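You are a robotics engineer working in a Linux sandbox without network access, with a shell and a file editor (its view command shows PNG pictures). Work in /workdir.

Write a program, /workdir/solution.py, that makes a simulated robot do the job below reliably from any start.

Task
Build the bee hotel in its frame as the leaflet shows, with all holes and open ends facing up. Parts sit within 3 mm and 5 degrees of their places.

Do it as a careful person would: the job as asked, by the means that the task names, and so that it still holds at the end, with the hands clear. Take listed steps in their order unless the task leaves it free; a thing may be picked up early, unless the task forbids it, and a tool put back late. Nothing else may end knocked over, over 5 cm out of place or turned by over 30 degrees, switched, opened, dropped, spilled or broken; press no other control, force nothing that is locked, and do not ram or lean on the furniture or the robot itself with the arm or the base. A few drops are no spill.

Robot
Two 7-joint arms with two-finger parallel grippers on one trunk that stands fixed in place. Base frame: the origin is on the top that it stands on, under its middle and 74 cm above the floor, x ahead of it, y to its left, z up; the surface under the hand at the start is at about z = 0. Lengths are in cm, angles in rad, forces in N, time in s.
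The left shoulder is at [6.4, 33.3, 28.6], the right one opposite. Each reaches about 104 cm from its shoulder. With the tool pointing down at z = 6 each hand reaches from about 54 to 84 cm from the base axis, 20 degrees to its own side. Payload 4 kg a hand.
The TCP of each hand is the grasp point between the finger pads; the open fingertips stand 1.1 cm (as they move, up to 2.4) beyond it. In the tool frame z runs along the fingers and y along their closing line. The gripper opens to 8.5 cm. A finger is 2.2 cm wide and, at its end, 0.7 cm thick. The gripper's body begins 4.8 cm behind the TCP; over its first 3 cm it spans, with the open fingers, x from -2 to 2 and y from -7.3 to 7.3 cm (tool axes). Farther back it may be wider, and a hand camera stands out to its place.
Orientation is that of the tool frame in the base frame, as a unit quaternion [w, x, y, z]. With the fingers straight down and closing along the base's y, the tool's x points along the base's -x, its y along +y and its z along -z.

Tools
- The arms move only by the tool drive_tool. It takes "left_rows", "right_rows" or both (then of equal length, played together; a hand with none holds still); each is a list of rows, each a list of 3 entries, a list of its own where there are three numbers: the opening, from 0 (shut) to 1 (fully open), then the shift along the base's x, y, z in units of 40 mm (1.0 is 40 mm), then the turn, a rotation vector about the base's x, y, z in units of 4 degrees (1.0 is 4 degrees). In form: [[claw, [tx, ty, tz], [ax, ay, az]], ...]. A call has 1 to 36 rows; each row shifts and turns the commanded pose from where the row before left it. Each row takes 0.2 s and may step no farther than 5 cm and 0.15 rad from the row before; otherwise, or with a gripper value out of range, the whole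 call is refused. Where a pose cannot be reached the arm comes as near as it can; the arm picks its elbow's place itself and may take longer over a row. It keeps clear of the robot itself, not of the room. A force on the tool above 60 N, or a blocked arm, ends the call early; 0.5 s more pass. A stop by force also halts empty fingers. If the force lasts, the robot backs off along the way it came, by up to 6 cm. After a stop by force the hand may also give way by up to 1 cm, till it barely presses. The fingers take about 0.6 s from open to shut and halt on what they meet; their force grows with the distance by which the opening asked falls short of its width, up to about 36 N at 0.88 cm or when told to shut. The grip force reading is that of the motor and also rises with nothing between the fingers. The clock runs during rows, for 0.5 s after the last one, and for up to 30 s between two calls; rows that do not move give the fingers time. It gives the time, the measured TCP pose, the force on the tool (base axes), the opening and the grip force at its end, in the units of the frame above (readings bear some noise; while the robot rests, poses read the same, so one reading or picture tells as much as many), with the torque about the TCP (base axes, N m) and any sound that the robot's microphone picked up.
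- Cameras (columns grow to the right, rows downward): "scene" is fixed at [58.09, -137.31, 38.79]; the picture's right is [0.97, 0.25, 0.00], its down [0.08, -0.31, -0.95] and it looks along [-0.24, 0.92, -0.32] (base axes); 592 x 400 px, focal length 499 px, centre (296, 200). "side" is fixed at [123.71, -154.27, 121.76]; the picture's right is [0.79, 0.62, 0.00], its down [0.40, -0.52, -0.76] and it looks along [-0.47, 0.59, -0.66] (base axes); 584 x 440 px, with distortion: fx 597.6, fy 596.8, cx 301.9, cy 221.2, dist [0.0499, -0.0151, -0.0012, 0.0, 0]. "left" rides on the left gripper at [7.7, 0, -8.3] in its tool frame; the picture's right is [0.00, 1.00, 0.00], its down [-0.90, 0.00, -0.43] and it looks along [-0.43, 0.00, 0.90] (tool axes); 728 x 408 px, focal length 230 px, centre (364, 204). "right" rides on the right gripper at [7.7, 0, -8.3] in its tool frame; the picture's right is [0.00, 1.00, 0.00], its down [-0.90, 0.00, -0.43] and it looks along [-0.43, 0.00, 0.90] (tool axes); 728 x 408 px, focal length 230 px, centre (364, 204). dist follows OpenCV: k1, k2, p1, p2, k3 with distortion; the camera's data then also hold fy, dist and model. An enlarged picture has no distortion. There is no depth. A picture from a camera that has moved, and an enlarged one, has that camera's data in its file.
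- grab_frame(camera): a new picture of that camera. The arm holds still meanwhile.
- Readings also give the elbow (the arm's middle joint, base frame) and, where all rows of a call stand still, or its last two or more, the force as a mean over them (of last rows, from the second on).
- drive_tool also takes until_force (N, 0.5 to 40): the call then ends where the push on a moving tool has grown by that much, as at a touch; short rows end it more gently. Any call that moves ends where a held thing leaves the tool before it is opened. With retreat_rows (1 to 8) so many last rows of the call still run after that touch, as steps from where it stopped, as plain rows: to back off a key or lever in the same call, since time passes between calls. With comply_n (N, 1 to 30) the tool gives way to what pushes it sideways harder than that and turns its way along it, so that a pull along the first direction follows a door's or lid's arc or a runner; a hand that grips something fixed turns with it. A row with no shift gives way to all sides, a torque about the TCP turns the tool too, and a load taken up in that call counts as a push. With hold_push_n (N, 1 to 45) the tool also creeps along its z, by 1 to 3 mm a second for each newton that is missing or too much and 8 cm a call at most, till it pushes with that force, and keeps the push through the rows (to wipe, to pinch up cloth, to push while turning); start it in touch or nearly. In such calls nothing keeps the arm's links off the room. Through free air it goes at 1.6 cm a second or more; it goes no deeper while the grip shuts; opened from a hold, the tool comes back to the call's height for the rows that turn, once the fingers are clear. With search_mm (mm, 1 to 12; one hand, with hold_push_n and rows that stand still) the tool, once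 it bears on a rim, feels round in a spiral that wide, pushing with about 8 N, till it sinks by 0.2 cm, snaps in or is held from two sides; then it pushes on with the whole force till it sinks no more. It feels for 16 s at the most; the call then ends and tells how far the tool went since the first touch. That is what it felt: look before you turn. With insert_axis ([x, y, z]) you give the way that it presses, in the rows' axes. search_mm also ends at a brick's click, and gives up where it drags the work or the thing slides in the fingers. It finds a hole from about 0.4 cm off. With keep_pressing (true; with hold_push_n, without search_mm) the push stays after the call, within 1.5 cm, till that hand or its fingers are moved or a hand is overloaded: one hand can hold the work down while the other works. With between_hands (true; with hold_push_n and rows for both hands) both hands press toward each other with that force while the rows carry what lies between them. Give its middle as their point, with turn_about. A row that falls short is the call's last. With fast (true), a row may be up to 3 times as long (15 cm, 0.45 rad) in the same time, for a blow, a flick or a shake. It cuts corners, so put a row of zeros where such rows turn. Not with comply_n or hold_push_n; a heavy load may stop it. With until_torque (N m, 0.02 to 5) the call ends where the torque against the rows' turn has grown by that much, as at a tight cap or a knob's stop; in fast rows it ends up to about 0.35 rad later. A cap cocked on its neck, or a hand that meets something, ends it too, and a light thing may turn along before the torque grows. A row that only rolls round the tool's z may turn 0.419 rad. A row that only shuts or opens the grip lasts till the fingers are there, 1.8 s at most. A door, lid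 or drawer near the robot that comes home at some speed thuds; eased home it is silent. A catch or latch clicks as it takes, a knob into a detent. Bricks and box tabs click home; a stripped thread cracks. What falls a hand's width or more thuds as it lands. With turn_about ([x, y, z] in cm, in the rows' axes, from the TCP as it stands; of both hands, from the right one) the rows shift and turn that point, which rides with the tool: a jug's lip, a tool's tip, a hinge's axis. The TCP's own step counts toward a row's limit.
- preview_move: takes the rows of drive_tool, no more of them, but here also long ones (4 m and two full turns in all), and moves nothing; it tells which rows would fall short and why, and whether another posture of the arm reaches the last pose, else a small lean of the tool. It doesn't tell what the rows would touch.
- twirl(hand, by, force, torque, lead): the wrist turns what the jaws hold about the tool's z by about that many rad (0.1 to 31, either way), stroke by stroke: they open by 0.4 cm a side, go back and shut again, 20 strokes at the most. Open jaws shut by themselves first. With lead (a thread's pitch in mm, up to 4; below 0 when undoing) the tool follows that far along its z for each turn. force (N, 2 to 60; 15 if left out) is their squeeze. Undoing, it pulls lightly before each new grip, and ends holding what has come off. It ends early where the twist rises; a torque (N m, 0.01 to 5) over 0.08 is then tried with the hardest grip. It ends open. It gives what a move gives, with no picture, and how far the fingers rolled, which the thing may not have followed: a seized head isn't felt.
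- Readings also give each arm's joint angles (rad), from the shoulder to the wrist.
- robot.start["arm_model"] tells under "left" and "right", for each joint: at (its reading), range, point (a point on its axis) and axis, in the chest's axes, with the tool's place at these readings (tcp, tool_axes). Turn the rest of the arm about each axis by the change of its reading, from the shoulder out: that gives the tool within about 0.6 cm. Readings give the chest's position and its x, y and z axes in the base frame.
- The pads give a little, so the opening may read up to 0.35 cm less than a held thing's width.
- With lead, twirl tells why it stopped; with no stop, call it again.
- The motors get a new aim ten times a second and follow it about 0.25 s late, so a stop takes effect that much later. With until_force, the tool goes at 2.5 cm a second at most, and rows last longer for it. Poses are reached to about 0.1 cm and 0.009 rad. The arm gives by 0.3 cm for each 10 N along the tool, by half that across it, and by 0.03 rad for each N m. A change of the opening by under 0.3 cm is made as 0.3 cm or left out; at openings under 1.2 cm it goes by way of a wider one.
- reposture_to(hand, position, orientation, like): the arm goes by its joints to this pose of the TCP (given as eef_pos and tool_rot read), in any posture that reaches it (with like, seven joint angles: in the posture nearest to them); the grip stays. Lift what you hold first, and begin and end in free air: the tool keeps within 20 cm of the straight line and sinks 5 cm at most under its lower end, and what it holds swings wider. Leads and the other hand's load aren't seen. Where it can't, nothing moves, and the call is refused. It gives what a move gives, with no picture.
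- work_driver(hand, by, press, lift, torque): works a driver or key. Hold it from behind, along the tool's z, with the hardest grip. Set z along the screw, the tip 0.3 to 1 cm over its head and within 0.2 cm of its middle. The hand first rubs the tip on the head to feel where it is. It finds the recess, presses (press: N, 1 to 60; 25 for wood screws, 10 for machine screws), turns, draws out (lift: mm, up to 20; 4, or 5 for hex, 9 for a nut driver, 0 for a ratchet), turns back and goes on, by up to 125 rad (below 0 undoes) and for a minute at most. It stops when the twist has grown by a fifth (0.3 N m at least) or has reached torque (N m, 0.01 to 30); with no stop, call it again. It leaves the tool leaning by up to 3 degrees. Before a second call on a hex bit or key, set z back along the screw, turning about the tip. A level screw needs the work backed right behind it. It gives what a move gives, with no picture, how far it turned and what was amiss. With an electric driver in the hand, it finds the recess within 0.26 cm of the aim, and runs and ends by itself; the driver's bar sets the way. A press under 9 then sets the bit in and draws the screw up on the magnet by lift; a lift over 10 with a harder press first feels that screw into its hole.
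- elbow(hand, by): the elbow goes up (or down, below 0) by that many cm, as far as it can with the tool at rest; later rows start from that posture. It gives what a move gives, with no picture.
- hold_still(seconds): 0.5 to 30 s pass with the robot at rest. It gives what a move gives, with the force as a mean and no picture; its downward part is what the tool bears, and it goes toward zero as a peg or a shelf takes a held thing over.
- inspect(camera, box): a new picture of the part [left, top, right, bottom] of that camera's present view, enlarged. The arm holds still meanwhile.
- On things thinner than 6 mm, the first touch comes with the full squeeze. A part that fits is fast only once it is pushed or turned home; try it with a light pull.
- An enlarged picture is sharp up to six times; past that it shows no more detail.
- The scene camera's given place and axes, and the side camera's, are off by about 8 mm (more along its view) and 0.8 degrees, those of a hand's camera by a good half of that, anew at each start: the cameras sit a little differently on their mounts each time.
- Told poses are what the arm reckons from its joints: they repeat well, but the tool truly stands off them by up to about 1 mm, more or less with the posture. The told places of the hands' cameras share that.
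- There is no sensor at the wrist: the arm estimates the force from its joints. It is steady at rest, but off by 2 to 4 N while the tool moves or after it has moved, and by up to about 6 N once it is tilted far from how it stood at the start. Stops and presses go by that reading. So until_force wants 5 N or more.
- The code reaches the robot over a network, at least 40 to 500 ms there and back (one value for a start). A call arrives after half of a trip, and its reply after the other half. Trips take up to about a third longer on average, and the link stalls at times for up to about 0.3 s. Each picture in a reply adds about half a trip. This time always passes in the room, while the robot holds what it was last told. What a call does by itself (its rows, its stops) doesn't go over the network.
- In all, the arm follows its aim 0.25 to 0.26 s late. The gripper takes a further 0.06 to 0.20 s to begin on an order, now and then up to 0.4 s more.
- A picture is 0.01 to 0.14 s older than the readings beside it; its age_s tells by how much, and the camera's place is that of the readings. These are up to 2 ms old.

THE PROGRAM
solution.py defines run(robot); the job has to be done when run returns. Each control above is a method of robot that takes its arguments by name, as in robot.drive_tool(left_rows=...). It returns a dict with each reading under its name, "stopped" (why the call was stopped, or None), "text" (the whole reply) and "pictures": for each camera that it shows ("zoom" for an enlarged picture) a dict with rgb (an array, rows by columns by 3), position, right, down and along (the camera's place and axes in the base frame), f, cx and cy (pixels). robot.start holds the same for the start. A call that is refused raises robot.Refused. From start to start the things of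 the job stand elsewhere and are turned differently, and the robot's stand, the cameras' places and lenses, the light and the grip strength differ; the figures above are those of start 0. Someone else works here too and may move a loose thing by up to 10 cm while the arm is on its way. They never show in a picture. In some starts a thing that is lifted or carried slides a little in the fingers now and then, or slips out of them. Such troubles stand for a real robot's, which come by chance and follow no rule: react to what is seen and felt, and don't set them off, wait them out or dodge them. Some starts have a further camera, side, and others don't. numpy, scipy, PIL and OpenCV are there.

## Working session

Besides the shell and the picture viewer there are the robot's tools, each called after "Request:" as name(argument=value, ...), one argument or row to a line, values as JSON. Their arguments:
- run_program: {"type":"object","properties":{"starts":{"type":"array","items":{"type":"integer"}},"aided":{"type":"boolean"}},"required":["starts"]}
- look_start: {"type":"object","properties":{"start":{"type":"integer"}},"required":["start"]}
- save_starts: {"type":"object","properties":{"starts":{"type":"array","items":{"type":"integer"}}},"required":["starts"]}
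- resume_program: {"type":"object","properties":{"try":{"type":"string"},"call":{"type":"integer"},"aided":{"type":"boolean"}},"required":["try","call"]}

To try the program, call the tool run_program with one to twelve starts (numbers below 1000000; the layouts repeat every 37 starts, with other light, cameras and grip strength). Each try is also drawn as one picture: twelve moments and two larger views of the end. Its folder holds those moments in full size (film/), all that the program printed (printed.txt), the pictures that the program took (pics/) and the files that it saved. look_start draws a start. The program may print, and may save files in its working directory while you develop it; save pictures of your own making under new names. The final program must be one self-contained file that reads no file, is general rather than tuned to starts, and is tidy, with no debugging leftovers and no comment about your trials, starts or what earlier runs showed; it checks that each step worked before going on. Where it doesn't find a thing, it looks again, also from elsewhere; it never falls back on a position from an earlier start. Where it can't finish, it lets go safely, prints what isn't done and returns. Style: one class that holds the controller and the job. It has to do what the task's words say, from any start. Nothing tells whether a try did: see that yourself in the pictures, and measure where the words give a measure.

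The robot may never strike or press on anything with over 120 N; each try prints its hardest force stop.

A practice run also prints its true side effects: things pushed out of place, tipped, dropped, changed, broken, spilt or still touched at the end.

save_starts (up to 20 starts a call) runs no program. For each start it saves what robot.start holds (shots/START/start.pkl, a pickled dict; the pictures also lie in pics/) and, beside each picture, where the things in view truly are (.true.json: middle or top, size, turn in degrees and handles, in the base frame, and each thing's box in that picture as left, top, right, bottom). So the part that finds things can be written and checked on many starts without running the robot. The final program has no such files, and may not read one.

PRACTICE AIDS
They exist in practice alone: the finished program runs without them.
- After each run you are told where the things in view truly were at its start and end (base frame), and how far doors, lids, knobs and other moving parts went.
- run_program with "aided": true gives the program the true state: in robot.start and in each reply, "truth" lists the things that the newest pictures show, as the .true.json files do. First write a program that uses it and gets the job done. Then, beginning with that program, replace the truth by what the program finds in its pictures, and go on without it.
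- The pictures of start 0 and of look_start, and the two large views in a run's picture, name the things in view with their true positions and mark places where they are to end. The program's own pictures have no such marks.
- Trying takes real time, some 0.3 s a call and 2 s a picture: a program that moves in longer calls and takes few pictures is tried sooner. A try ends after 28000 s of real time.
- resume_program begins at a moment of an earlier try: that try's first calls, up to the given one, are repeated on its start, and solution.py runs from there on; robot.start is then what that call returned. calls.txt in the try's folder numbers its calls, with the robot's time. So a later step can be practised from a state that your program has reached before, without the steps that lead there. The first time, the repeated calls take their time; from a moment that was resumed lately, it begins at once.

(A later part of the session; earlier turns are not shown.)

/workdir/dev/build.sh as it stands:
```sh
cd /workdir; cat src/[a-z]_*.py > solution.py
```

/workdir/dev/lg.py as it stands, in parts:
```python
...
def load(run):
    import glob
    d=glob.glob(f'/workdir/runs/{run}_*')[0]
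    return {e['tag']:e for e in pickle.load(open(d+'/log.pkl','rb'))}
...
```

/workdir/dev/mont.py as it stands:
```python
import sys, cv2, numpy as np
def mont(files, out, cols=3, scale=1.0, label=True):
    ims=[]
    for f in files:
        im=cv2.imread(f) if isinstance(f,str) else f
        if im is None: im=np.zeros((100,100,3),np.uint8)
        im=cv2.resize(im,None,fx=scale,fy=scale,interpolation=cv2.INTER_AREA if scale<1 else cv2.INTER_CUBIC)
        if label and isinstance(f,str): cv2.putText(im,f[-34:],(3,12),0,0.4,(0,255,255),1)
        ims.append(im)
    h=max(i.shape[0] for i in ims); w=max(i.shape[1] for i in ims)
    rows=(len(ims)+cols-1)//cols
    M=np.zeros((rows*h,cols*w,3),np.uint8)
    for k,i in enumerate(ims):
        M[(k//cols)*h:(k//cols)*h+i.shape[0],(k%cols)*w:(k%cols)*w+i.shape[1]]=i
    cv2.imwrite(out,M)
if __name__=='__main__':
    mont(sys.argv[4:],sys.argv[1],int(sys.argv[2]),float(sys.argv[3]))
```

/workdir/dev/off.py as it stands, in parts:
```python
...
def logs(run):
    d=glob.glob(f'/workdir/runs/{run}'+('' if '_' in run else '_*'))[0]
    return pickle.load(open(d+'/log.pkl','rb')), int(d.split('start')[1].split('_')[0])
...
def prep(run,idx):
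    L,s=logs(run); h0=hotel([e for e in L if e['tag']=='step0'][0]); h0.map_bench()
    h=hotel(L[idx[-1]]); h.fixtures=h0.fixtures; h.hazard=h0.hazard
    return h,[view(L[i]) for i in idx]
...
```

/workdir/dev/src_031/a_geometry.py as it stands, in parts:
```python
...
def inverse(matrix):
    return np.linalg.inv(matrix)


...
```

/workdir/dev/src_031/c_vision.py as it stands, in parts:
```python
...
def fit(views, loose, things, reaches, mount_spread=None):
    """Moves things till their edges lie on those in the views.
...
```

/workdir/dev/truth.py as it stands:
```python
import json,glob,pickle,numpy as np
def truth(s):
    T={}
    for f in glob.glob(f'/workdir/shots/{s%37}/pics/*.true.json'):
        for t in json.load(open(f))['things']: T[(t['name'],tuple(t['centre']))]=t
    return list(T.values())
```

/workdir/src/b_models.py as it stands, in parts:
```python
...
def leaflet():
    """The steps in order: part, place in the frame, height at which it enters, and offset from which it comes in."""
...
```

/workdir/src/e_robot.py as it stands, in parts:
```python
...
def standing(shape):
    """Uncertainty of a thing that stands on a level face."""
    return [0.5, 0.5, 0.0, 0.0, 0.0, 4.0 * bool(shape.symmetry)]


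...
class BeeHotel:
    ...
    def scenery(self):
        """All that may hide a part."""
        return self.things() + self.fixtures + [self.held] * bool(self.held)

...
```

```bash
cd /workdir && cat src/b_models.py
```

```text
# ---------------------------------------------------------------- the kit
# A part's origin is the middle of its foot; z is up and the fingers close along y.
# The frame's origin is under the middle of its bottom wall's outer face; x points away
# from the gable.

FLOOR, WALL_TOP, LEDGE_TOP, RAIL_TOP, RING_TOP = 1.21, 7.2, 5.54, 4.16, 2.77
PLATE_X, RING_X, APEX_X, ROOF_PITCH = -11.037, -19.168, -26.065, 35.0
PLATE_THICKNESS, CANE_HEIGHT = 1.0, 8.92
IN_RACK = {"seat": 0.6, "holder": 2.6}
THICK_HOLES = [(-1.856, -2.81), (1.856, 2.81), (-1.856, 6.323), (1.856, -6.323)]
THIN_HOLES = [(x, -y) for x, y in THICK_HOLES]
BORES = list(product((-1.404, 0, 1.404), repeat=2))
SLOTS = (-1.005, 1.005)


def roof_axes(side):
    """Axes at the gable's tip with x along one roof; y points inward for side -1."""
    return level(APEX_X, yaw=side * (90 - ROOF_PITCH))


def frame_shape():
    solids = [solid(rectangle(-0.88, 0, -9.624, 9.624), 0, WALL_TOP),
              solid(rectangle(-1.184, -0.88, -2.485, 2.485), FLOOR, WALL_TOP),
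              solid([(-26.059, 0), (-24.732, 1.9), (-23.331, 0.954), (-23.331, -0.954),
                     (-24.732, -1.9)], FLOOR, 10.01)]
    for side in (-1, 1):
        walls = [(-16.856, -0.88, 8.89, 9.624, 0, WALL_TOP),
                 (-6.163, -0.88, 8.437, 8.89, FLOOR, WALL_TOP),
                 (-14.803, -7.275, 8.437, 8.89, FLOOR, WALL_TOP),
                 (-16.856, -15.906, 8.437, 8.89, FLOOR, WALL_TOP),
                 (-1.184, -0.88, 3.401, 8.437, FLOOR, WALL_TOP),
                 (-14.338, -7.725, 7.945, 8.437, FLOOR, LEDGE_TOP)]
        solids += [solid(rectangle(x0, x1, side * y0, side * y1), z0, z1)
                   for x0, x1, y0, y1, z0, z1 in walls]
        rails = [(2.434, 15.003, 0, 0.591, 0), (15.003, 15.54, 0, 1.693, 0),
                 (6.723, 11.221, 1.702, 2.293, FLOOR)]
        for u0, u1, v0, v1, bottom in rails:
            outline = np.c_[rectangle(u0, u1, -side * v0, -side * v1), np.zeros(4)]
            solids.append(solid(apply(roof_axes(side), outline)[:, :2], bottom, RAIL_TOP))
    edges = np.vstack([outer_edges(solids, foot=False), rim(RING_X, 0, RING_TOP, 3.139),
                       rim(RING_X, 0, RING_TOP, 2.773, hole=True)])
    skin = [(x, y, WALL_TOP) for x in range(-16, 0) for y in (-9.25, 9.25)]
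    return SimpleNamespace(name="frame", solids=solids, edges=edges, skin=skin, symmetry=360)


def part_shape(name, solids, edges, length, width, height, **traits):
    """Of the traits, tint is the colour, depth how far down the fingers grip, sink how far the part
    slides home by itself where the fingers can't follow it, symmetry the least turn that leaves it as it was,
    seat the height at which it stands ready, holder the height of the rack or stand round it, slack its play
    along x and y in its place, and holes the spots where its top is open."""
    low, high = solids[0].corners.min(axis=0), solids[0].corners.max(axis=0)
    core = product(*(np.linspace(a + 0.6, b - 0.6, 1 + int((b - a) / 1.6)) if b - a > 2.5 else [(a + b) / 2]
                     for a, b in zip(low, high)))
    skin = [(x * length, 0, z * height) for x in (-0.3, -0.1, 0.1, 0.3) for z in (0.45, 0.6, 0.75)]
    traits = {"skin": skin, "top": height, "depth": 3.0, "sink": 0.0, "symmetry": 180, "seat": 0.0,
              "holder": 0.0, "slack": (0.1, 0.1), "grip_step": 180, "holes": [], **traits}
    return SimpleNamespace(name=name, solids=solids, edges=np.vstack(edges), core=np.array(list(core)),
                           middle=UP * traits["top"] / 2, length=length, width=width, height=height, **traits)


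def box_part(name, length, width, height, marks=(), **traits):
    body = solid(rectangle(-length / 2, length / 2, -width / 2, width / 2), 0, height)
    return part_shape(name, [body], [solid_edges(body, 0.1), *marks], length, width, height, **traits)


def round_part(name, radius, height, marks, **traits):
    edges = [flanks(radius, height), rim(0, 0, 0, radius, face=-UP), *marks]
    return part_shape(name, [disc(radius, 0, height)], edges, 2 * radius, 2 * radius, height,
                      symmetry=0, grip_step=15, holes=[(0, 0)], **traits)


def slot(x0, x1, y0, y1, z):
    """Rim of a rectangular opening in a top face."""
    corners = np.c_[rectangle(x0, x1, y0, y1), np.full(4, z)]
    return np.vstack([straight_edge(a, b, unit(np.cross(UP, b - a)), UP)
                      for a, b in zip(corners, np.roll(corners, -1, axis=0))])


def grooved_shelf(**traits):
    """Its grooves lie on its -y side."""
    solids = [solid(rectangle(x0, x1, y0, y1), 0, 6.0) for x0, x1, y0, y1 in (
        (-8.7, 8.7, -0.15, 0.5), (-8.7, -3.387, -0.5, -0.15), (-2.475, 2.475, -0.5, -0.15), (3.387, 8.7, -0.5, -0.15))]
    return part_shape("grooved shelf", solids, [outer_edges(solids, rounding=0.05)], 17.4, 1.0, 6.0,
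                      symmetry=360, **traits)


def cane_plate(**traits):
    """Its length and width are those of its handle."""
    holes = [rim(x, y, PLATE_THICKNESS, radius, hole=True)
             for places, radius in ((THICK_HOLES, 1.262), (THIN_HOLES, 0.911)) for x, y in places]
    solids = [solid(rectangle(-3.695, 3.695, -8.32, 8.32), 0, PLATE_THICKNESS),
              solid(rectangle(-2.945, 2.945, -0.57, 0.57), PLATE_THICKNESS, 3.37)]
    edges = [solid_edges(solids[0]), solid_edges(solids[1], 0.1, foot=False), *holes]
    skin = [(x, y, PLATE_THICKNESS) for x in (-3.4, 0, 3.4) for y in range(-7, 8, 2)]
    return part_shape("cane plate", solids, edges, 5.89, 1.14, 3.37, skin=skin, top=PLATE_THICKNESS, **traits)


def cane(name, radius, **traits):
    marks = [rim(0, 0, CANE_HEIGHT, radius - 0.07), rim(0, 0, CANE_HEIGHT, radius - 0.33, hole=True)]
    return round_part(name, radius, CANE_HEIGHT, marks, depth=2.6, **traits)


FRAME = frame_shape()
CLEATS = [solid(rectangle(*box), 0, 1.2) for box in (
    (0, 1.7, -5.6, 5.6), (-27.8, -26, -3, 3), (-14, -3, -11.4, -9.6), (-14, -3, 9.6, 11.4))]
FLOOR_AND_RING = [solid([(-0.5, -9.2), (-0.5, 9.2), (-19.0, 9.2), (-25.5, 0), (-19.0, -9.2)], 0, FLOOR),
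                  solid([(RING_X, 0) + 3.139 * direction(a)[:2] for a in range(0, 360, 30)], 0, RING_TOP)]
LEAFLET_ZONE = [solid(rectangle(-60, -30.0 - height, -48, 3), 0, height) for height in (2, 4, 6, 8)]
GROOVED_SHELF = grooved_shelf(slack=(0.12, 0.06), tint=(-0.34, 0.1), **IN_RACK)
PLAIN_SHELF = box_part("plain shelf", 17.4, 1.0, 6.0, tint=(0.18, -0.37), depth=2.2, slack=(0.16, 0.06), **IN_RACK)
DIVIDER = box_part("divider", 5.4, 0.8, 6.0, tint=(0.26, -1.08), slack=(0.12, 0.06), **IN_RACK)
DRILLED_BLOCK = box_part("drilled block", 4.81, 4.86, 7.4, [rim(x, y, 7.4, 0.38, hole=True) for x, y in BORES],
                         tint=(0.28, -0.47), depth=2.5, sink=1.2, grip_step=90, holes=BORES)
LACEWING_BLOCK = box_part("lacewing block", 4.85, 4.8, 7.4, [slot(x - 0.343, x + 0.343, -1.7, 1.7, 7.4) for x in SLOTS],
                          tint=(0.88, -0.22), depth=2.5, sink=1.2, grip_step=90,
                          holes=list(product(SLOTS, (-1, 0, 1))))
CANE_PLATE = cane_plate(tint=(0.22, -0.17), depth=2.0)
THICK_CANE = cane("thick cane", 1.19, tint=(0.25, -0.8), slack=(0.06, 0.06))
THIN_CANE = cane("thin cane", 0.84, tint=(-0.04, -0.78), slack=(0.06, 0.06), holder=2.55)
LOG = round_part("log", 2.687, 7.855, tint=(0.13, -0.28), depth=1.8, marks=[
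    rim(0, 0, 7.8, 2.7), rim(0, 0, 7.855, 0.332, hole=True)])
ROOF = box_part("roof board", 12.5, 1.0, 8.8, tint=(-0.29, -0.25), slack=(0.1, 0.06), **IN_RACK)
KIT = (GROOVED_SHELF, PLAIN_SHELF, DIVIDER, DRILLED_BLOCK, LACEWING_BLOCK, CANE_PLATE, THICK_CANE, THIN_CANE, LOG, ROOF)


def leaflet():
    """The steps in order: part, place in the frame, height at which it enters, and offset from which it comes in."""
    steps = [(GROOVED_SHELF, level(-6.719, 0, FLOOR, 90), WALL_TOP),
             (PLAIN_SHELF, level(-15.355, 0, FLOOR, 90), WALL_TOP)]
    steps += [(DIVIDER, level(-3.70, y, FLOOR), WALL_TOP) for y in (-2.943, 2.943)]
    steps += [(DRILLED_BLOCK, level(-3.70, y, FLOOR), WALL_TOP) for y in (-5.89, 5.89)]
    steps += [(LACEWING_BLOCK, level(-3.70, 0, FLOOR, 90), WALL_TOP),
              (CANE_PLATE, level(PLATE_X, 0, LEDGE_TOP), WALL_TOP)]
    steps += [(shape, level(PLATE_X + x, y, FLOOR, 90), LEDGE_TOP + PLATE_THICKNESS)
              for shape, holes in ((THICK_CANE, THICK_HOLES), (THIN_CANE, THIN_HOLES)) for x, y in holes]
    steps += [(LOG, level(RING_X, 0, FLOOR), RING_TOP)]
    steps = [(*step, np.eye(4)) for step in steps]
    steps += [(ROOF, roof_axes(side) @ level(8.662, -side * 1.147, FLOOR), RAIL_TOP, level(1.8, side * 1.6))
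              for side in (-1, 1)]
    return [SimpleNamespace(shape=shape, place=place, entry=entry, approach=approach)
            for shape, place, entry, approach in steps]


# ---------------------------------------------------------------- the robot

SHOULDER = np.array([6.0, -33.0, 28.57])
MAST = np.array([-4.0, 0.0, 0.0])
UPPER_ARM, FOREARM, WRIST_BEHIND_TCP = 42.08, 31.44, 30.95
WRIST_REACH = (25.5, 71.8)
WRIST_BEND = 114.0
FULL_GAP = 8.5
TOOL_DOWN = pose(turn=(0, 180, 0))


def fingertip(gap):
    """How far the fingertips stand beyond the TCP."""
    return np.sqrt(5.715 ** 2 - (3.68 - (FULL_GAP - gap) / 2) ** 2) - 3.272


def gripper_solids(gap):
    """The fingers, their links and the palm, in tool axes."""
    tip, pad = fingertip(gap), gap / 2
    solids = [solid(rectangle(-2.0, 2.0, -7.3, 7.3), -12, -4.8)]
    for side in (-1, 1):
        solids.append(solid(rectangle(-1.25, 1.25, side * (pad - 0.08), side * (pad + 1.4)), tip - 4, tip + 0.1))
        solids.append(solid(rectangle(-2.2, 2.2, side * (pad - 0.08), side * (pad + 4.5)), tip - 6.5, tip - 3.0))
    return solids


@lru_cache(maxsize=256)
def gripper_points(gap):
    """Points on the outside of the gripper and its camera, in tool axes."""
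    tip, pad = fingertip(gap), gap / 2
    sections = np.array([  # half thickness, inner and outer half width, place along the tool
        (1.1, pad, pad + 0.65, tip), (1.1, pad, pad + 1.3, tip - 0.5), (1.1, pad, pad + 1.3, tip - 2.0),
        (2.0, pad, pad + 1.3, tip - 3.8), (2.0, pad, pad + 3.2, tip - 4.4), (2.0, 0, max(6.2, pad + 3.1), tip - 7.0),
        (3.8, 0, 3.8, -8.0), (4.5, 0, 4.5, -14.0), (4.5, 0, 4.5, -20.0)])
    points = [(x, y, z) for x in (6.2, 7.8, 9.5) for y in (-1.3, 0, 1.3) for z in (-7.3, -9.0, -11.0)]
    for first, second in zip(sections, sections[1:]):
        for x, inner, outer, z in np.linspace(first, second, 1 + int(abs(first[3] - second[3]) / 1.3), endpoint=False):
            outline = [(share * x, outer) for share in (-0.5, 0, 0.5)]
            outline += product((-x, x), np.linspace(inner, outer, 2 + int((outer - inner) / 1.4)))
            points += [(a, side * b, z) for a, b in outline for side in (-1, 1)]
    return np.array(points)


def clearance(tool, gap, things):
    """Least distance of the gripper from the bench and the things."""
    points = apply(tool, gripper_points(gap))
    least = points[:, 2].min()
    for other in things:
        if np.linalg.norm(other.pose[:2, 3] - tool[:2, 3]) < 32:
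            local = apply(inverse(other.pose), points)
            least = min(least, *((local @ s.normals.T - s.offsets).max(axis=1).min() for s in other.shape.solids))
    return least


def grip_pose(shape, lean):
    """Tool pose in a part's axes; the tool leans about the closing line, toward its camera's side if above 0."""
    corner = 1.1 * abs(np.sin(np.radians(lean)))
    tips = pose((0, 0, shape.height - shape.depth + corner), (0, -lean, 0)) @ TOOL_DOWN
    return pose((0.5 * shape.depth * np.tan(np.radians(lean)), 0, 0)) @ tips @ pose((0, 0, -fingertip(shape.width)))


def gap_for(shape, grip):
    """A part's size along the closing line of a tool pose given in its axes."""
    return np.linalg.norm(unit(grip[:2, 1]) * (shape.length, shape.width))


def way_out(tool, height):
    """The steepest shift that keeps between the fingers whatever is there, and rises by that height."""
    steepest = UP - tool[2, 1] * tool[:3, 1]
    return steepest * height / steepest[2]


def downward(x, y, z, yaw):
    """Tool pose with the fingers straight down and the camera looking along the yaw."""
    return level(x, y, z, yaw) @ TOOL_DOWN


def to_polar(tool):
    """Tool pose as radius, bearing and height about the arm's column, own yaw and lean."""
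    offset = tool[:3, 3] - SHOULDER
    bearing = heading(offset)
    turned = level(yaw=-bearing) @ tool @ TOOL_DOWN
    lean = unit(np.cross(UP, turned[:3, 2])) * tilt(turned)
    yaw = heading((pose(turn=-lean) @ turned)[:3, 0]) % 360
    return np.array([np.hypot(*offset[:2]), bearing, tool[2, 3], yaw, *lean[:2]])


def from_polar(polar):
    radius, bearing, height, yaw, *lean = polar
    return level(*SHOULDER[:2], 0, bearing) @ pose((radius, 0, height), (*lean, 0)) @ downward(0, 0, 0, yaw)


def wrist_of(tool):
    return tool[:3, 3] - WRIST_BEHIND_TCP * tool[:3, 2]


def wrist_bend(tool, shifts=0.0):
    """The angle between the forearm, with the elbow up, and the fingers of the shifted tool."""
    wrist = wrist_of(tool) + shifts - SHOULDER
    reach = np.linalg.norm(wrist, axis=-1)
    cosine = (reach ** 2 + FOREARM ** 2 - UPPER_ARM ** 2) / (2 * reach * FOREARM)
    slope = np.arcsin(wrist[..., 2] / reach) - np.arccos(np.clip(cosine, -1, 1))
    along = np.cos(slope) * dot(unit(wrist * (1, 1, 0)), tool[:3, 2]) + np.sin(slope) * tool[2, 2]
    return np.degrees(np.arccos(np.clip(along, -1, 1)))


def strain(tool, shifts=0.0):
    """By how much the shifted tool pose is beyond the arm's ease: in reach, in roll, in bend, in a backward lean,
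    near the robot's mast, and with a low wrist out at the side, where things beside the work area may stand."""
    tcp, wrist = (point + shifts - SHOULDER for point in (tool[:3, 3], wrist_of(tool)))
    bearing, wrist_bearing = (np.degrees(np.arctan2(point[..., 1], point[..., 0])) for point in (tcp, wrist))
    tcp_off, wrist_off = (np.linalg.norm((point + SHOULDER - MAST)[..., :2], axis=-1) for point in (tcp, wrist))
    own_yaw = (to_polar(tool)[[1, 3]].sum() - bearing) % 360
    reach, backward = np.linalg.norm(wrist, axis=-1), -dot(unit(wrist * (1, 1, 0)), tool[:3, 2])
    excesses = [WRIST_REACH[0] - reach, reach - WRIST_REACH[1], np.abs(own_yaw - 180) - 155,
                wrist_bend(tool, shifts) + 5 - WRIST_BEND, 50 * (backward - 0.74),
                15 - tcp_off, 10 - wrist_off, np.minimum(np.abs(wrist_bearing) - 60, 2 - wrist[..., 2])]
    return np.maximum(excesses, 0).sum(axis=0)


def wrist_in_reach(tool):
    reach = np.linalg.norm(wrist_of(tool) - SHOULDER)
    return WRIST_REACH[0] <= reach <= WRIST_REACH[1] and wrist_bend(tool) <= WRIST_BEND


def leaned_into_reach(tool):
    """The pose, leaning inward or outward just enough for the arm to reach it."""
    bearing, far = heading(tool[:3, 3] - SHOULDER), np.linalg.norm(wrist_of(tool) - SHOULDER) > 45
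    axis = direction(bearing + (-90 if far else 90))
    for angle in np.arange(0, 45, 0.5):
        leaned = nudged(tool, turn=angle * axis)
        if wrist_in_reach(leaned):
            return leaned
    return tool


def away_from_column(tool):
    """Poses that lead from one close to the arm's column round to its front, and out to where the hand can turn."""
    radius, bearing, height, yaw, *lean = to_polar(tool)
    front = np.clip(bearing, -55, 65)
    way = [[radius, front, height, yaw, *lean], [22.0, front, height, yaw, 0, 0]]
    return [leaned_into_reach(from_polar(polar)) for polar in way if radius < 22]
```

```bash
cd /workdir && cat dev/off.py; ls runs/032_start120; cat dev/rep.py
```

```text
import sys, glob, pickle, time, importlib, cv2, numpy as np
sys.path.insert(0,'/workdir'); sys.path.insert(0,'/workdir/dev')
from solution import *
import solution as S
from mont import mont
from truth import truth
np.set_printoptions(precision=3,suppress=True,linewidth=200)
SHAPES={s.name:s for s in vars(S).values() if isinstance(s,SimpleNamespace) and hasattr(s,'edges')}
def logs(run):
    d=glob.glob(f'/workdir/runs/{run}'+('' if '_' in run else '_*'))[0]
    return pickle.load(open(d+'/log.pkl','rb')), int(d.split('start')[1].split('_')[0])
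def hotel(e):
    h=BeeHotel.__new__(BeeHotel); h.camera_in_tool=e['cit']; h.mounts={'right':e['mount'],'scene':e['mount']}; h.measured=lambda: e['tool']; h.note=lambda *a: None; h.steps=leaflet(); h.fixtures=[]; h.missed=[]; h.held=None; h.attempts=0; h.random=np.random.default_rng(0); h.gap=8.5; h.cast=e.get('cast',np.zeros(2)); h.reply={'right_finger_gap':e['gap']}
    h.frame=None if e['frame'] is None else thing(FRAME,e['frame'].copy())
    h.loose=[thing(SHAPES[n],p.copy()) for n,p in e['loose']]; h.built=[thing(SHAPES[n],p.copy()) for n,p in e['built']]
    return h
def view(e,mount=None):
    h=hotel(e)
    if mount is not None: h.mounts['right']=mount
    rgb=cv2.imdecode(e['png'],1); v=h.view_of(dict(e['pic'],rgb=rgb),e.get('camera','right')); v.rgb=rgb; v.tag=e['tag']; return v
def draw(v,items,things=None,k=1.5,box=None):
    im=cv2.resize(v.rgb[:,:,::-1],None,fx=k,fy=k,interpolation=cv2.INTER_CUBIC)
    for it in items:
        p,t=visible_edges(v,it,things or items)
        if not len(p): continue
        _,miss,st=match_edges(v,p,t,0.15); u,d=project(v,p)
        for q,m,s,dd in zip(u,miss,st,d):
            good=s>6 and abs(m)<0.04+0.6*dd/v.focal
            cv2.circle(im,tuple(np.round(((q+0.5)*k-0.5)*8).astype(int)),7,(255,255,0) if good else (255,0,255),-1,cv2.LINE_AA,3)
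    if box is not None: im=im[int(box[1]*k):int(box[3]*k),int(box[0]*k):int(box[2]*k)]
    cv2.putText(im,v.tag,(3,14),0,0.5,(0,255,255),1)
    return im
def short(T):
    return np.r_[T[:3,3],np.degrees(Rotation.from_matrix(T[:3,:3]).as_rotvec())]
def prep(run,idx):
    L,s=logs(run); h0=hotel([e for e in L if e['tag']=='step0'][0]); h0.map_bench()
    h=hotel(L[idx[-1]]); h.fixtures=h0.fixtures; h.hazard=h0.hazard
    return h,[view(L[i]) for i in idx]
NAMES={'grooved shelf board':GROOVED_SHELF,'plain shelf board':PLAIN_SHELF,'divider board':DIVIDER,'drilled block':DRILLED_BLOCK,'roof board':ROOF,'lacewing block':LACEWING_BLOCK,'cane plate':CANE_PLATE,'thick bamboo cane':THICK_CANE,'thin bamboo cane':THIN_CANE}
def synthetic(s):
    h=hotel(dict(cit=np.eye(4),mount=np.eye(4),tool=np.eye(4),gap=8.5,frame=None,loose=[],built=[])); T=truth(s)
    for t in T:
        sh=NAMES.get(t['name'],LOG); h.loose.append(thing(sh,level(*t['centre'][:2],sh.seat,t['yaw']-90*(sh is CANE_PLATE))))
    g=T[0]['centre']; h.frame=thing(FRAME,level(g[0]+11.6,g[1]+30)); h.map_bench(); return h
calls.txt
film
film.png
log.pkl
notes.txt
pics
printed.txt
solution.py
trace.pkl
"""rep.py RUN [starts]: condensed report of the notes"""
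import re,sys,glob
for d in sorted(glob.glob(f'/workdir/runs/{sys.argv[1]}_start*'),key=lambda d:int(d.split('start')[1])):
    s=d.split('start')[1]
    if sys.argv[2:] and s not in sys.argv[2:]: continue
    print('#####',s); step=None; last=None
    for l in open(d+'/notes.txt'):
        l=l.rstrip()
        if l.startswith('== step'): step=l.split()[2]
        m=re.search(r'in hand \[(.*?)\] \((.*?),',l); show=False
        if m:
            v=[float(x) for x in m.group(1).split()]
            show=(max(map(abs,v[:3]))>0.3 or max(map(abs,v[3:]))>2 or float(m.group(2))<0.75) and not(last and last[0]==step and max(abs(a-b)*w for a,b,w in zip(v,last[1],[5,5,5,1,1,1]))<1) or 'SLID' in l
            if show: last=(step,v)
        elif l.startswith(('LOST',)): print(step,'LOST',l[-30:])
        elif l.startswith(('FAILED','STOP','  search','  gone','  lost','!')): show=True
        elif l.startswith('  gauge'): show='nan' in l
        elif l.startswith('  entry'): show=float(l.split()[1])>0.29
        elif l.startswith('  seated'): show=float(l.split()[1])>0.2
        elif l.startswith(('  check','    across','  seen')): show=float(re.search(r'\((.*?),',l).group(1))<(0.5 if 'across' in l else 0.75)
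        if show: print(step,re.sub(' +',' ',l)[:115])
```

```bash
cd /workdir && ls start0/pics; python - <<'E'
import json
d=json.load(open('start0/pics/000_scene.json'))
print(d)
import glob
for f in glob.glob('shots/0/pics/*.true.json')[:1]:
    print(f, open(f).read()[:3000])
E
```

```text
000_left.json
000_left.png
000_right.json
000_right.png
000_scene.json
000_scene.png
000_side.json
000_side.png
{'position': [58.09, -137.31, 38.79], 'right': [0.9676, 0.2524, 0.0], 'down': [0.0819, -0.3141, -0.9458], 'along': [-0.2387, 0.9152, -0.3246], 'f': 499.1, 'cx': 296.0, 'cy': 200.0, 'age_s': 0.043}
shots/0/pics/000_side.true.json {"time_s": 0.0, "things": [{"name": "grooved shelf board", "centre": [41.5, -79.0, 3.6], "size": [17.4, 1.0, 6.0], "yaw": 90.0, "tilt": 0, "foot_top_z": [0.6, 6.6], "box": [208, 262, 256, 315]}, {"name": "plain shelf board", "centre": [36.5, -79.0, 3.6], "size": [17.4, 1.0, 6.0], "yaw": 90.0, "tilt": 0, "foot_top_z": [0.6, 6.6], "box": [194, 255, 243, 307]}, {"name": "divider board", "centre": [46.5, -83.7, 3.6], "size": [5.4, 0.8, 6.0], "yaw": 90.0, "tilt": 0, "foot_top_z": [0.6, 6.6], "box": [226, 293, 244, 320]}, {"name": "drilled block", "centre": [17.6, -18.2, 3.7], "size": [4.9, 4.8, 7.4], "yaw": 24.0, "tilt": 0, "foot_top_z": [0.0, 7.4], "box": [294, 143, 311, 169]}, {"name": "roof board", "centre": [31.5, -79.0, 5.0], "size": [12.5, 1.0, 8.8], "yaw": 90.0, "tilt": 0, "foot_top_z": [0.6, 9.4], "box": [187, 244, 224, 291]}, {"name": "divider board", "centre": [46.5, -74.3, 3.6], "size": [5.4, 0.8, 6.0], "yaw": 90.0, "tilt": 0, "foot_top_z": [0.6, 6.6], "box": [251, 273, 267, 298]}, {"name": "drilled block", "centre": [18.5, -42.2, 3.7], "size": [4.9, 4.8, 7.4], "yaw": -82.0, "tilt": 0, "foot_top_z": [0.0, 7.4], "box": [249, 175, 270, 205]},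 {"name": "roof board", "centre": [26.5, -79.0, 5.0], "size": [12.5, 1.0, 8.8], "yaw": 90.0, "tilt": 0, "foot_top_z": [0.6, 9.4], "box": [174, 237, 211, 283]}, {"name": "lacewing block", "centre": [49.0, -19.5, 3.7], "size": [4.9, 4.8, 7.4], "yaw": -154.0, "tilt": 0, "foot_top_z": [0.0, 7.4], "box": [368, 177, 386, 206]}, {"name": "cane plate", "centre": [55.7, -80.1, 1.7], "size": [16.6, 7.4, 3.4], "yaw": 87.0, "tilt": 0, "foot_top_z": [0.0, 3.4], "box": [238, 297, 303, 352]}, {"name": "thick bamboo cane", "centre": [42.2, -29.8, 4.5], "size": [2.4, 2.4, 8.9], "yaw": -79.0, "tilt": 0, "foot_top_z": [0.0, 8.9], "box": [337, 184, 346, 211]}, {"name": "thin bamboo cane", "centre": [29.0, -29.5, 4.5], "size": [1.7, 1.7, 8.9], "yaw": 90.0, "tilt": 0, "foot_top_z": [0.0, 8.9], "box": [306, 169, 312, 188]}, {"name": "thin bamboo cane", "centre": [35.0, -23.7, 4.5], "size": [1.7, 1.7, 8.9], "yaw": 90.0, "tilt": 0, "foot_top_z": [0.0, 8.9], "box": [331, 167, 337, 187]}, {"name": "thick bamboo cane", "centre": [24.3, -19.0, 4.5], "size": [2.4, 2.4, 8.9], "yaw": -38.0, "tilt": 0, "foot_top_z": [0.0, 8.9], "box": [313, 149, 321, 174]}, {"name": "thick bamboo cane", "centre": [58.9, -10.7, 4.5], "size": [2.4, 2.4, 8.9], "yaw": 53.0, "tilt": 0, "foot_top_z": [0.0, 8.9], "box": [413, 174, 424, 201]}, {"name": "thin bamboo cane", "centre": [29.0, -17.9, 4.5], "size": [1.7, 1.7, 8.9], "yaw": 90.0, "tilt": 0, "foot_top_z": [0.0, 8.9], "box": [327, 153, 333, 171]}]}
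```

```bash
cd /workdir && cat runs/032_start120/printed.txt | tail -20; grep -n "final\|step 7" -A0 runs/032_start12[0-4]/notes.txt | cut -c1-600; sed -n '/== step 7/,/== step 9/p' runs/032_start120/notes.txt | cut -c1-170
```

```text
The bee hotel is built.
runs/032_start120/notes.txt:202:== step 7 t 442.40 #113
--
runs/032_start120/notes.txt:509:final (0.82,3) (0.90,5) (0.64,4) (0.58,16) (0.78,6) (0.79,7) (0.79,17) (0.62,24) (0.87,3) (0.84,2) (0.84,2) (0.85,3) (0.73,3) (0.78,7) (0.80,2) (0.74,1) (0.80,6) (0.87,14) (0.85,8) #279
--
runs/032_start121/notes.txt:182:== step 7 t 469.10 #113
--
runs/032_start121/notes.txt:504:final (0.67,8) (0.84,5) (0.70,10) (0.63,9) (0.69,7) (0.69,9) (0.86,8) (0.60,26) (0.87,8) (0.87,5) (0.84,9) (0.87,6) (0.72,10) (0.71,11) (0.76,8) (0.74,9) (0.86,5) (0.81,10) (0.81,13) #289
--
runs/032_start122/notes.txt:261:== step 7 t 567.00 #149
--
runs/032_start122/notes.txt:571:final (0.87,4) (0.93,2) (0.89,6) (0.92,3) (0.89,9) (0.83,10) (0.89,12) (0.75,17) (0.91,4) (0.91,3) (0.95,3) (0.90,7) (0.87,3) (0.86,5) (0.89,2) (0.86,5) (0.93,6) (0.83,11) (0.87,3) #319
--
runs/032_start123/notes.txt:239:== step 7 t 568.30 #143
--
runs/032_start123/notes.txt:555:final (0.91,1) (0.90,5) (0.81,10) (0.93,6) (0.78,16) (0.80,8) (0.88,9) (0.79,18) (0.89,5) (0.86,4) (0.88,2) (0.86,2) (0.76,3) (0.81,1) (0.76,3) (0.75,3) (0.88,5) (0.88,9) (0.88,5) #319
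--
runs/032_start124/notes.txt:193:== step 7 t 499.10 #111
--
runs/032_start124/notes.txt:502:final (0.79,9) (0.93,4) (0.83,1) (0.92,6) (0.83,15) (0.85,9) (0.90,7) (0.72,20) (0.92,8) (0.94,4) (0.93,4) (0.88,6) (0.87,4) (0.86,6) (0.82,4) (0.85,3) (0.92,2) (0.81,7) (0.82,2) #279
== step 7 t 442.40 #113
pick cane plate 1.67 [ 45.72 -82.47  -0.  ] [ 63.44 -51.24   3.81 220.97  -0.    -0.  ] #113
  seen cane plate [ 0.02  0.15 -0.05] (0.80,392) #114
  seen cane plate [-0.02 -0.    0.04] (0.75,259) #115
    gap 1.20 #115
  way [(13, 3.9), (11, 8.5), (20, 8.6)] #115
    across (0.84,580) #117
    in hand [0.   0.01 0.05 0.08 0.02 0.08] (0.71,255) (0.88,312)  #117
    across (0.95,474) #119
    in hand [-0.01  0.03  0.   -0.    0.04  0.2 ] (0.79,254) (0.94,324)  #119
    frame [ 43.15 -48.83   0.01] 0.33 (0.86,189) #120
    across (0.92,651) #121
    in hand [ 0.04  0.   -0.   -0.09  0.03  0.07] (0.86,256) (0.94,322)  #121
    frame [ 43.14 -48.83   0.01] 0.30 (0.88,219) #122
    across (0.95,664) #123
    in hand [ 0.04 -0.01 -0.01 -0.12  0.02  0.06] (0.93,254) (0.93,320)  #123
    aligned 1 [-0.   -0.02 -0.    0.13 -0.09  0.1 ] #123
  entry 0.00 [ 0.02 -0.02 -0.87  0.13 -0.09  0.1 ] #123
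    frame [ 43.14 -48.83   0.02] 0.28 (0.94,233) #124
    across (0.95,688) #125
    in hand [ 0.05 -0.04 -0.03 -0.12  0.    0.06] (0.88,204) (0.90,244)  #125
  entered [ 0.02 -0.05 -0.87  0.15 -0.07  0.12] #125
  seated 0.00 [-0.02  0.    0.11  0.15  0.05  0.12] #125
    frame [ 43.16 -48.82  -0.01] 0.27 (0.87,356) #126
  check [-0.06 -0.05  0.09  0.48 -0.18  0.14] (0.93,315) #126
== step 8 t 495.80 #126
pick thick cane 3.73 [ 30.79 -19.98   0.  ] [ 28.    27.7    8.73 182.3   -0.    -0.  ] #126
  seen thick cane [-0.07 -0.06 -0.  ] (0.96,94) #127
  seen thick cane [-0.03 -0.   -0.  ] (0.97,94) #128
    gap 2.36 #128
  way [(36, 8.5), (10, 10.3), (6, 10.3)] #128
    across (0.94,743) #130
    in hand [ 0.02 -0.05 -0.01  0.23  0.05  0.  ] (0.96,79) (0.76,79)  #130
    across (0.94,743) #132
    in hand [ 0.03 -0.08 -0.05  0.38 -0.13 -0.  ] (0.93,83) (0.74,83)  #132
    frame [ 43.2  -48.86  -0.02] 0.24 (0.91,566) #133
    across (0.96,729) #134
    in hand [ 0.06 -0.06 -0.07  0.21 -0.07 -0.  ] (0.90,84) (0.81,81)  #134
    frame [ 43.18 -48.87  -0.  ] 0.19 (0.92,527) #135
    across (0.95,731) #136
    in hand [ 0.04 -0.05 -0.06  0.15 -0.16 -0.  ] (0.95,84) (0.77,79)  #136
    aligned 4 [ 0.03  0.   -0.   -0.01  0.21 -0.1 ] #136
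  entry 0.00 [-0.06 -0.   -0.89 -0.16  0.15 -0.1 ] #136
    frame [ 43.19 -48.85   0.01] 0.20 (0.93,518) #137
    across (0.96,731) #138
    in hand [ 0.11 -0.04 -0.03  0.07  0.47  0.  ] (0.94,71) (0.91,66)  #138
  entered [ 0.03  0.   -0.93  0.08 -0.44 -0.07] #138
  seated 0.00 [ 0.11  0.06 -0.06  0.23 -0.38 -0.07] #138
    frame [ 43.22 -48.87   0.01] 0.19 (0.91,533) #139
  check [-0.    0.02  0.01  0.38  0.41  0.  ] (0.98,55) #139
== step 9 t 564.00 #139
```

```bash
cd /workdir && ls dev/*.py | tr '\n' ' '; cat src/z_dev.py; ls -t dev/*.py | head -3 | xargs tail -n 30
```

```text
dev/ba.py dev/base.py dev/dr.py dev/drop.py dev/e1.py dev/e2.py dev/e3.py dev/e4.py dev/e5.py dev/e6.py dev/e7.py dev/ed.py dev/ff2.py dev/ff3.py dev/fitframe.py dev/flip.py dev/fpad.py dev/fparts.py dev/fparts2.py dev/geo.py dev/lg.py dev/mont.py dev/off.py dev/pv.py dev/rep.py dev/sol_014.py dev/sv.py dev/t1.py dev/t10.py dev/t11.py dev/t12.py dev/t13.py dev/t14.py dev/t15.py dev/t16.py dev/t17.py dev/t18.py dev/t19.py dev/t2.py dev/t20.py dev/t21.py dev/t22.py dev/t23.py dev/t24.py dev/t25.py dev/t3.py dev/t30.py dev/t31.py dev/t32.py dev/t33.py dev/t34.py dev/t35.py dev/t36.py dev/t37.py dev/t38.py dev/t39.py dev/t4.py dev/t40.py dev/t41.py dev/t42.py dev/t43.py dev/t44.py dev/t45.py dev/t46.py dev/t47.py dev/t47a.py dev/t5.py dev/t6.py dev/t7.py dev/t8.py dev/t9.py dev/tr.py dev/truth.py 

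import pickle, time
np.set_printoptions(precision=3, suppress=True, linewidth=200)
class Dev(BeeHotel):
    def __init__(self, robot):
        self.log = []; self.trace = []; self.notes = open('notes.txt', 'w'); self.tag = 'survey'
        super().__init__(robot)
    def view_of(self, picture, camera):
        v = super().view_of(picture, camera)
        if not hasattr(self, 'steps'): return v
        ok, jpg = cv2.imencode('.png', picture['rgb'])
        self.log.append(dict(tag=self.tag, pic={k: w for k, w in picture.items() if k != 'rgb'}, png=jpg, gap=self.reply['right_finger_gap'], mount=self.mounts[camera].copy(), camera=camera, tool=self.measured(), cit=self.camera_in_tool,
                             frame=None if self.frame is None else self.frame.pose.copy(), loose=[(t.shape.name, t.pose.copy()) for t in self.loose], built=[(t.shape.name, t.pose.copy()) for t in self.built], held=self.held and (self.held.shape.name, self.in_hand.copy())))
        return v
    def drive(self, path, **options):
        try: ok = super().drive(path, **options)
        except InterruptedError:
            self.note('  lost in path of', len(path), 'foot', self.missed[-1].pose[:3, 3]); raise
        r = self.reply
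        s, t = difference(path[-1], self.measured())
        self.trace.append((self.tag, len(path), options, r['t'], r['right_eef_pos'], s, t, r['right_force'], r['right_finger_gap'], r['right_joint angles'], r['stopped']))
        if r['stopped'] and not options: self.note('STOP', r['stopped'])
        return ok
    def save(self):
        pickle.dump(self.log, open('log.pkl', 'wb')); pickle.dump(self.trace, open('trace.pkl', 'wb')); self.notes.close()
    def note(self, *a):
        if a[0] == '== step': a = (a[0], getattr(self, 'count', a[1] - 1) + 1, *a[2:]); self.tag = 'step%d' % a[1]
        if a[0] == '  gripped': self.gripped = self.in_hand; return
        print(*[('(%.2f,%d)' % x if isinstance(x, tuple) and len(x) == 2 else '%.2f' % x if isinstance(x, float) else x.round(2) if isinstance(x, np.ndarray) else x) for x in a], '#%d' % (len(self.log) - 1), file=self.notes)
def run(robot):
    h = Dev(robot)
    try: h.build()
    finally: h.save()
==> dev/t47a.py <==
from off import *
for s in range(20):
  out=[]
  for k,leans in ((4,(140,90,45)),(8,(140,90,45))):
    h=synthetic(s)
    for st in h.steps[:k+1]:
        p=[p for p in h.loose if p.shape is st.shape][0]; h.loose=without(h.loose,p); h.built.append(thing(st.shape,h.place_of(st)))
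    h.built.pop(); sh=st.shape
    for lean in leans:
        grip=level(z=(0.25 if lean>100 else 0.75 if lean<80 else 0.5)*sh.height)@pose(turn=(0,-lean,0))@TOOL_DOWN@level(z=0.3-fingertip(sh.width))
        spot=free_spot(sh,grip,h.heights(2.0),2*h.hazard+30*np.maximum(h.hazard-2,0))
        lift=spot[2,3]-(sh.width/2 if tilt(spot)>45 else 0); m=apply(spot,sh.middle)
        out.append('(%3.0f,%4.0f) e%4.1f l%.1f s%.0f'%(*m[:2],h.frame.pose[0,3]+10-m[0],abs(lift),strain(spot@grip)))
  print(s,' | '.join(out))

==> dev/flip.py <==
class Flip(Dev):
    def survey(self):
        super().survey()
        self.steps = [s for k, s in enumerate(self.steps) if k in KEEP]
    def missing(self, shape):
        return max(0, sum(step.shape is shape for step in leaflet()) - sum(item.shape is shape for item in self.scenery()))
    def upside_down(self, view, part):
        if tilt(part.pose) < 12: self.blind = False
        return not self.blind and super().upside_down(view, part)
    def search_near(self, last):
        n = len(self.loose); super().search_near(last)
        if len(self.loose) > n and tilt(self.loose[-1].pose) > 150: self.blind = False
        if getattr(self, 'blind', False) and len(self.loose) > n and self.loose[-1].shape.holes and tilt(self.loose[-1].pose) < 150:
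            p = self.loose[-1]; p.pose = twins(p.shape, p.pose)[1]; self.note('! blind flip')
    def choose(self, step, parts):
        return super().choose(step, [p for p in parts if not any(p is o for o in self.others)])
    def carry_out(self, step):
        self.count = getattr(self, 'count', -1) + 1; self.tag = 'step%d' % self.count
        first, *self.others = [p for p in self.loose if p.shape is step.shape]; self.blind = False
        if step.shape.holes: first.pose = twins(first.shape, first.pose)[1]; self.blind = True
        try: super().carry_out(step)
        except RuntimeError as e:
            self.note('FAILED', repr(e)); print('skip', self.count, e)
            if self.held: self.set_down()
            self.steps = without(self.steps, step)
def run(robot):
    h = Flip(robot)
    try: h.build()
    finally: h.save()
KEEP = (4, 6, 7, 8, 12, 16)

==> dev/t47.py <==
from off import *
for s in range(0,20,2):
  out=[]
  for k,leans in ((4,(140,90,45)),(8,(140,90,45))):
    h=synthetic(s)
    for st in h.steps[:k+1]:
        p=[p for p in h.loose if p.shape is st.shape][0]; h.loose=without(h.loose,p); h.built.append(thing(st.shape,h.place_of(st)))
    h.built.pop(); sh=st.shape
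    for lean in leans:
        grip=level(z=(0.25 if lean>100 else 0.75 if lean<80 else 0.5)*sh.height)@pose(turn=(0,-lean,0))@TOOL_DOWN@level(z=0.3-fingertip(sh.width))
        spot=free_spot(sh,grip,h.heights(MARGIN),TOLL(h.hazard))
        lift=spot[2,3]-(sh.width/2 if tilt(spot)>45 else 0); m=apply(spot,sh.middle)
        out.append('(%3.0f,%4.0f) e%4.1f l%.1f s%.0f'%(*m[:2],h.frame.pose[0,3]+10-m[0],abs(lift),strain(spot@grip)))
  print(s,' | '.join(out))
```

```bash
cd /workdir && sh dev/build.sh && cd dev && cat > t48.py <<'E'
from off import *
for s in range(120,126):
    L,_=logs(f'032_start{s}')
    out=[]
    tags=[e['tag'] for e in L]
    for k in (8,9,10,12,14,16):
        i=tags.index(f'step{k}'); e=L[i]
        P=[p for n,p in e['built'] if n=='cane plate'][0]
        d=inverse(e['frame']@leaflet()[7].place)@P
        out.append('%d:[%5.2f %5.2f %5.2f]'%(k,*d[:3,3]))
    h,views=prep(f'032_start{s}',list(range(len(L)-4,len(L))))
    hot=[(item,standing(item.shape)) for item in (h.frame,*h.built)]
    fit(views,hot,h.scenery(),(0.2,0.12,0.08))
    print(s,*out)
    print('   final',*['%s[%5.2f %5.2f %5.2f]'%(st.shape.name[:7],*(inverse(h.frame.pose)@p.pose-st.place)[:3,3]) for k,(st,p) in enumerate(zip(h.steps,h.built)) if k in (0,1,7,8,9,12,13)])
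E
python t48.py
```

```text
120 8:[-0.06 -0.05  0.09] 9:[-0.02  0.02  0.09] 10:[ 0.02  0.03  0.13] 12:[ 0.10  0.03  0.11] 14:[ 0.12  0.06  0.15] 16:[ 0.26  0.03  0.14]
   final grooved[ 0.00  0.03 -0.02] plain s[ 0.04  0.04  0.02] cane pl[ 0.19  0.06  0.14] thick c[ 0.02 -0.02  0.01] thick c[-0.02 -0.01  0.01] thin ca[ 0.03 -0.01 -0.01] thin ca[ 0.04 -0.06  0.00]
121 8:[-0.02 -0.00  0.07] 9:[ 0.02  0.04  0.08] 10:[ 0.10  0.07  0.11] 12:[ 0.03 -0.02  0.16] 14:[ 0.03  0.01  0.18] 16:[ 0.20 -0.01  0.15]
   final grooved[ 0.04 -0.07 -0.03] plain s[ 0.05 -0.01 -0.01] cane pl[ 0.21  0.04  0.15] thick c[ 0.07 -0.05  0.01] thick c[ 0.03 -0.05  0.02] thin ca[ 0.10 -0.04  0.01] thin ca[ 0.11 -0.02  0.01]
122 8:[-0.00  0.02  0.09] 9:[ 0.04 -0.02  0.08] 10:[ 0.09 -0.02  0.12] 12:[ 0.15  0.05  0.12] 14:[ 0.17  0.05  0.12] 16:[ 0.17 -0.01  0.11]
   final grooved[ 0.00  0.04 -0.01] plain s[ 0.01 -0.02  0.02] cane pl[ 0.14  0.00  0.10] thick c[ 0.05  0.01 -0.01] thick c[ 0.03  0.02 -0.00] thin ca[-0.00 -0.03 -0.01] thin ca[ 0.05 -0.02 -0.01]
123 8:[ 0.01 -0.02  0.13] 9:[-0.04  0.04  0.11] 10:[-0.03  0.02  0.13] 12:[ 0.04 -0.03  0.14] 14:[-0.08 -0.04  0.18] 16:[ 0.01  0.01  0.16]
   final grooved[ 0.00 -0.01  0.01] plain s[ 0.04  0.02  0.03] cane pl[-0.08  0.02  0.16] thick c[ 0.05 -0.03  0.01] thick c[-0.02 -0.04 -0.01] thin ca[-0.03 -0.01 -0.02] thin ca[ 0.00 -0.00 -0.02]
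124 8:[-0.03  0.02  0.07] 9:[ 0.07  0.05  0.08] 10:[ 0.10  0.03  0.13] 12:[ 0.18  0.04  0.12] 14:[ 0.18 -0.03  0.14] 16:[ 0.21 -0.01  0.12]
   final grooved[-0.02 -0.09  0.01] plain s[ 0.03  0.03 -0.02] cane pl[ 0.16  0.02  0.12] thick c[ 0.08 -0.03 -0.01] thick c[ 0.00 -0.04 -0.01] thin ca[ 0.03  0.03 -0.01] thin ca[ 0.05 -0.04 -0.01]
125 8:[-0.01 -0.05  0.09] 9:[ 0.03 -0.00  0.08] 10:[ 0.04  0.01  0.07] 12:[ 0.01 -0.03  0.08] 14:[ 0.15  0.03  0.13] 16:[ 0.24  0.04  0.15]
   final grooved[ 0.01  0.04 -0.02] plain s[ 0.01 -0.01  0.02] cane pl[ 0.15  0.02  0.15] thick c[ 0.02  0.01  0.00] thick c[ 0.01  0.03  0.00] thin ca[-0.00 -0.00 -0.01] thin ca[-0.01 -0.01 -0.01]
```

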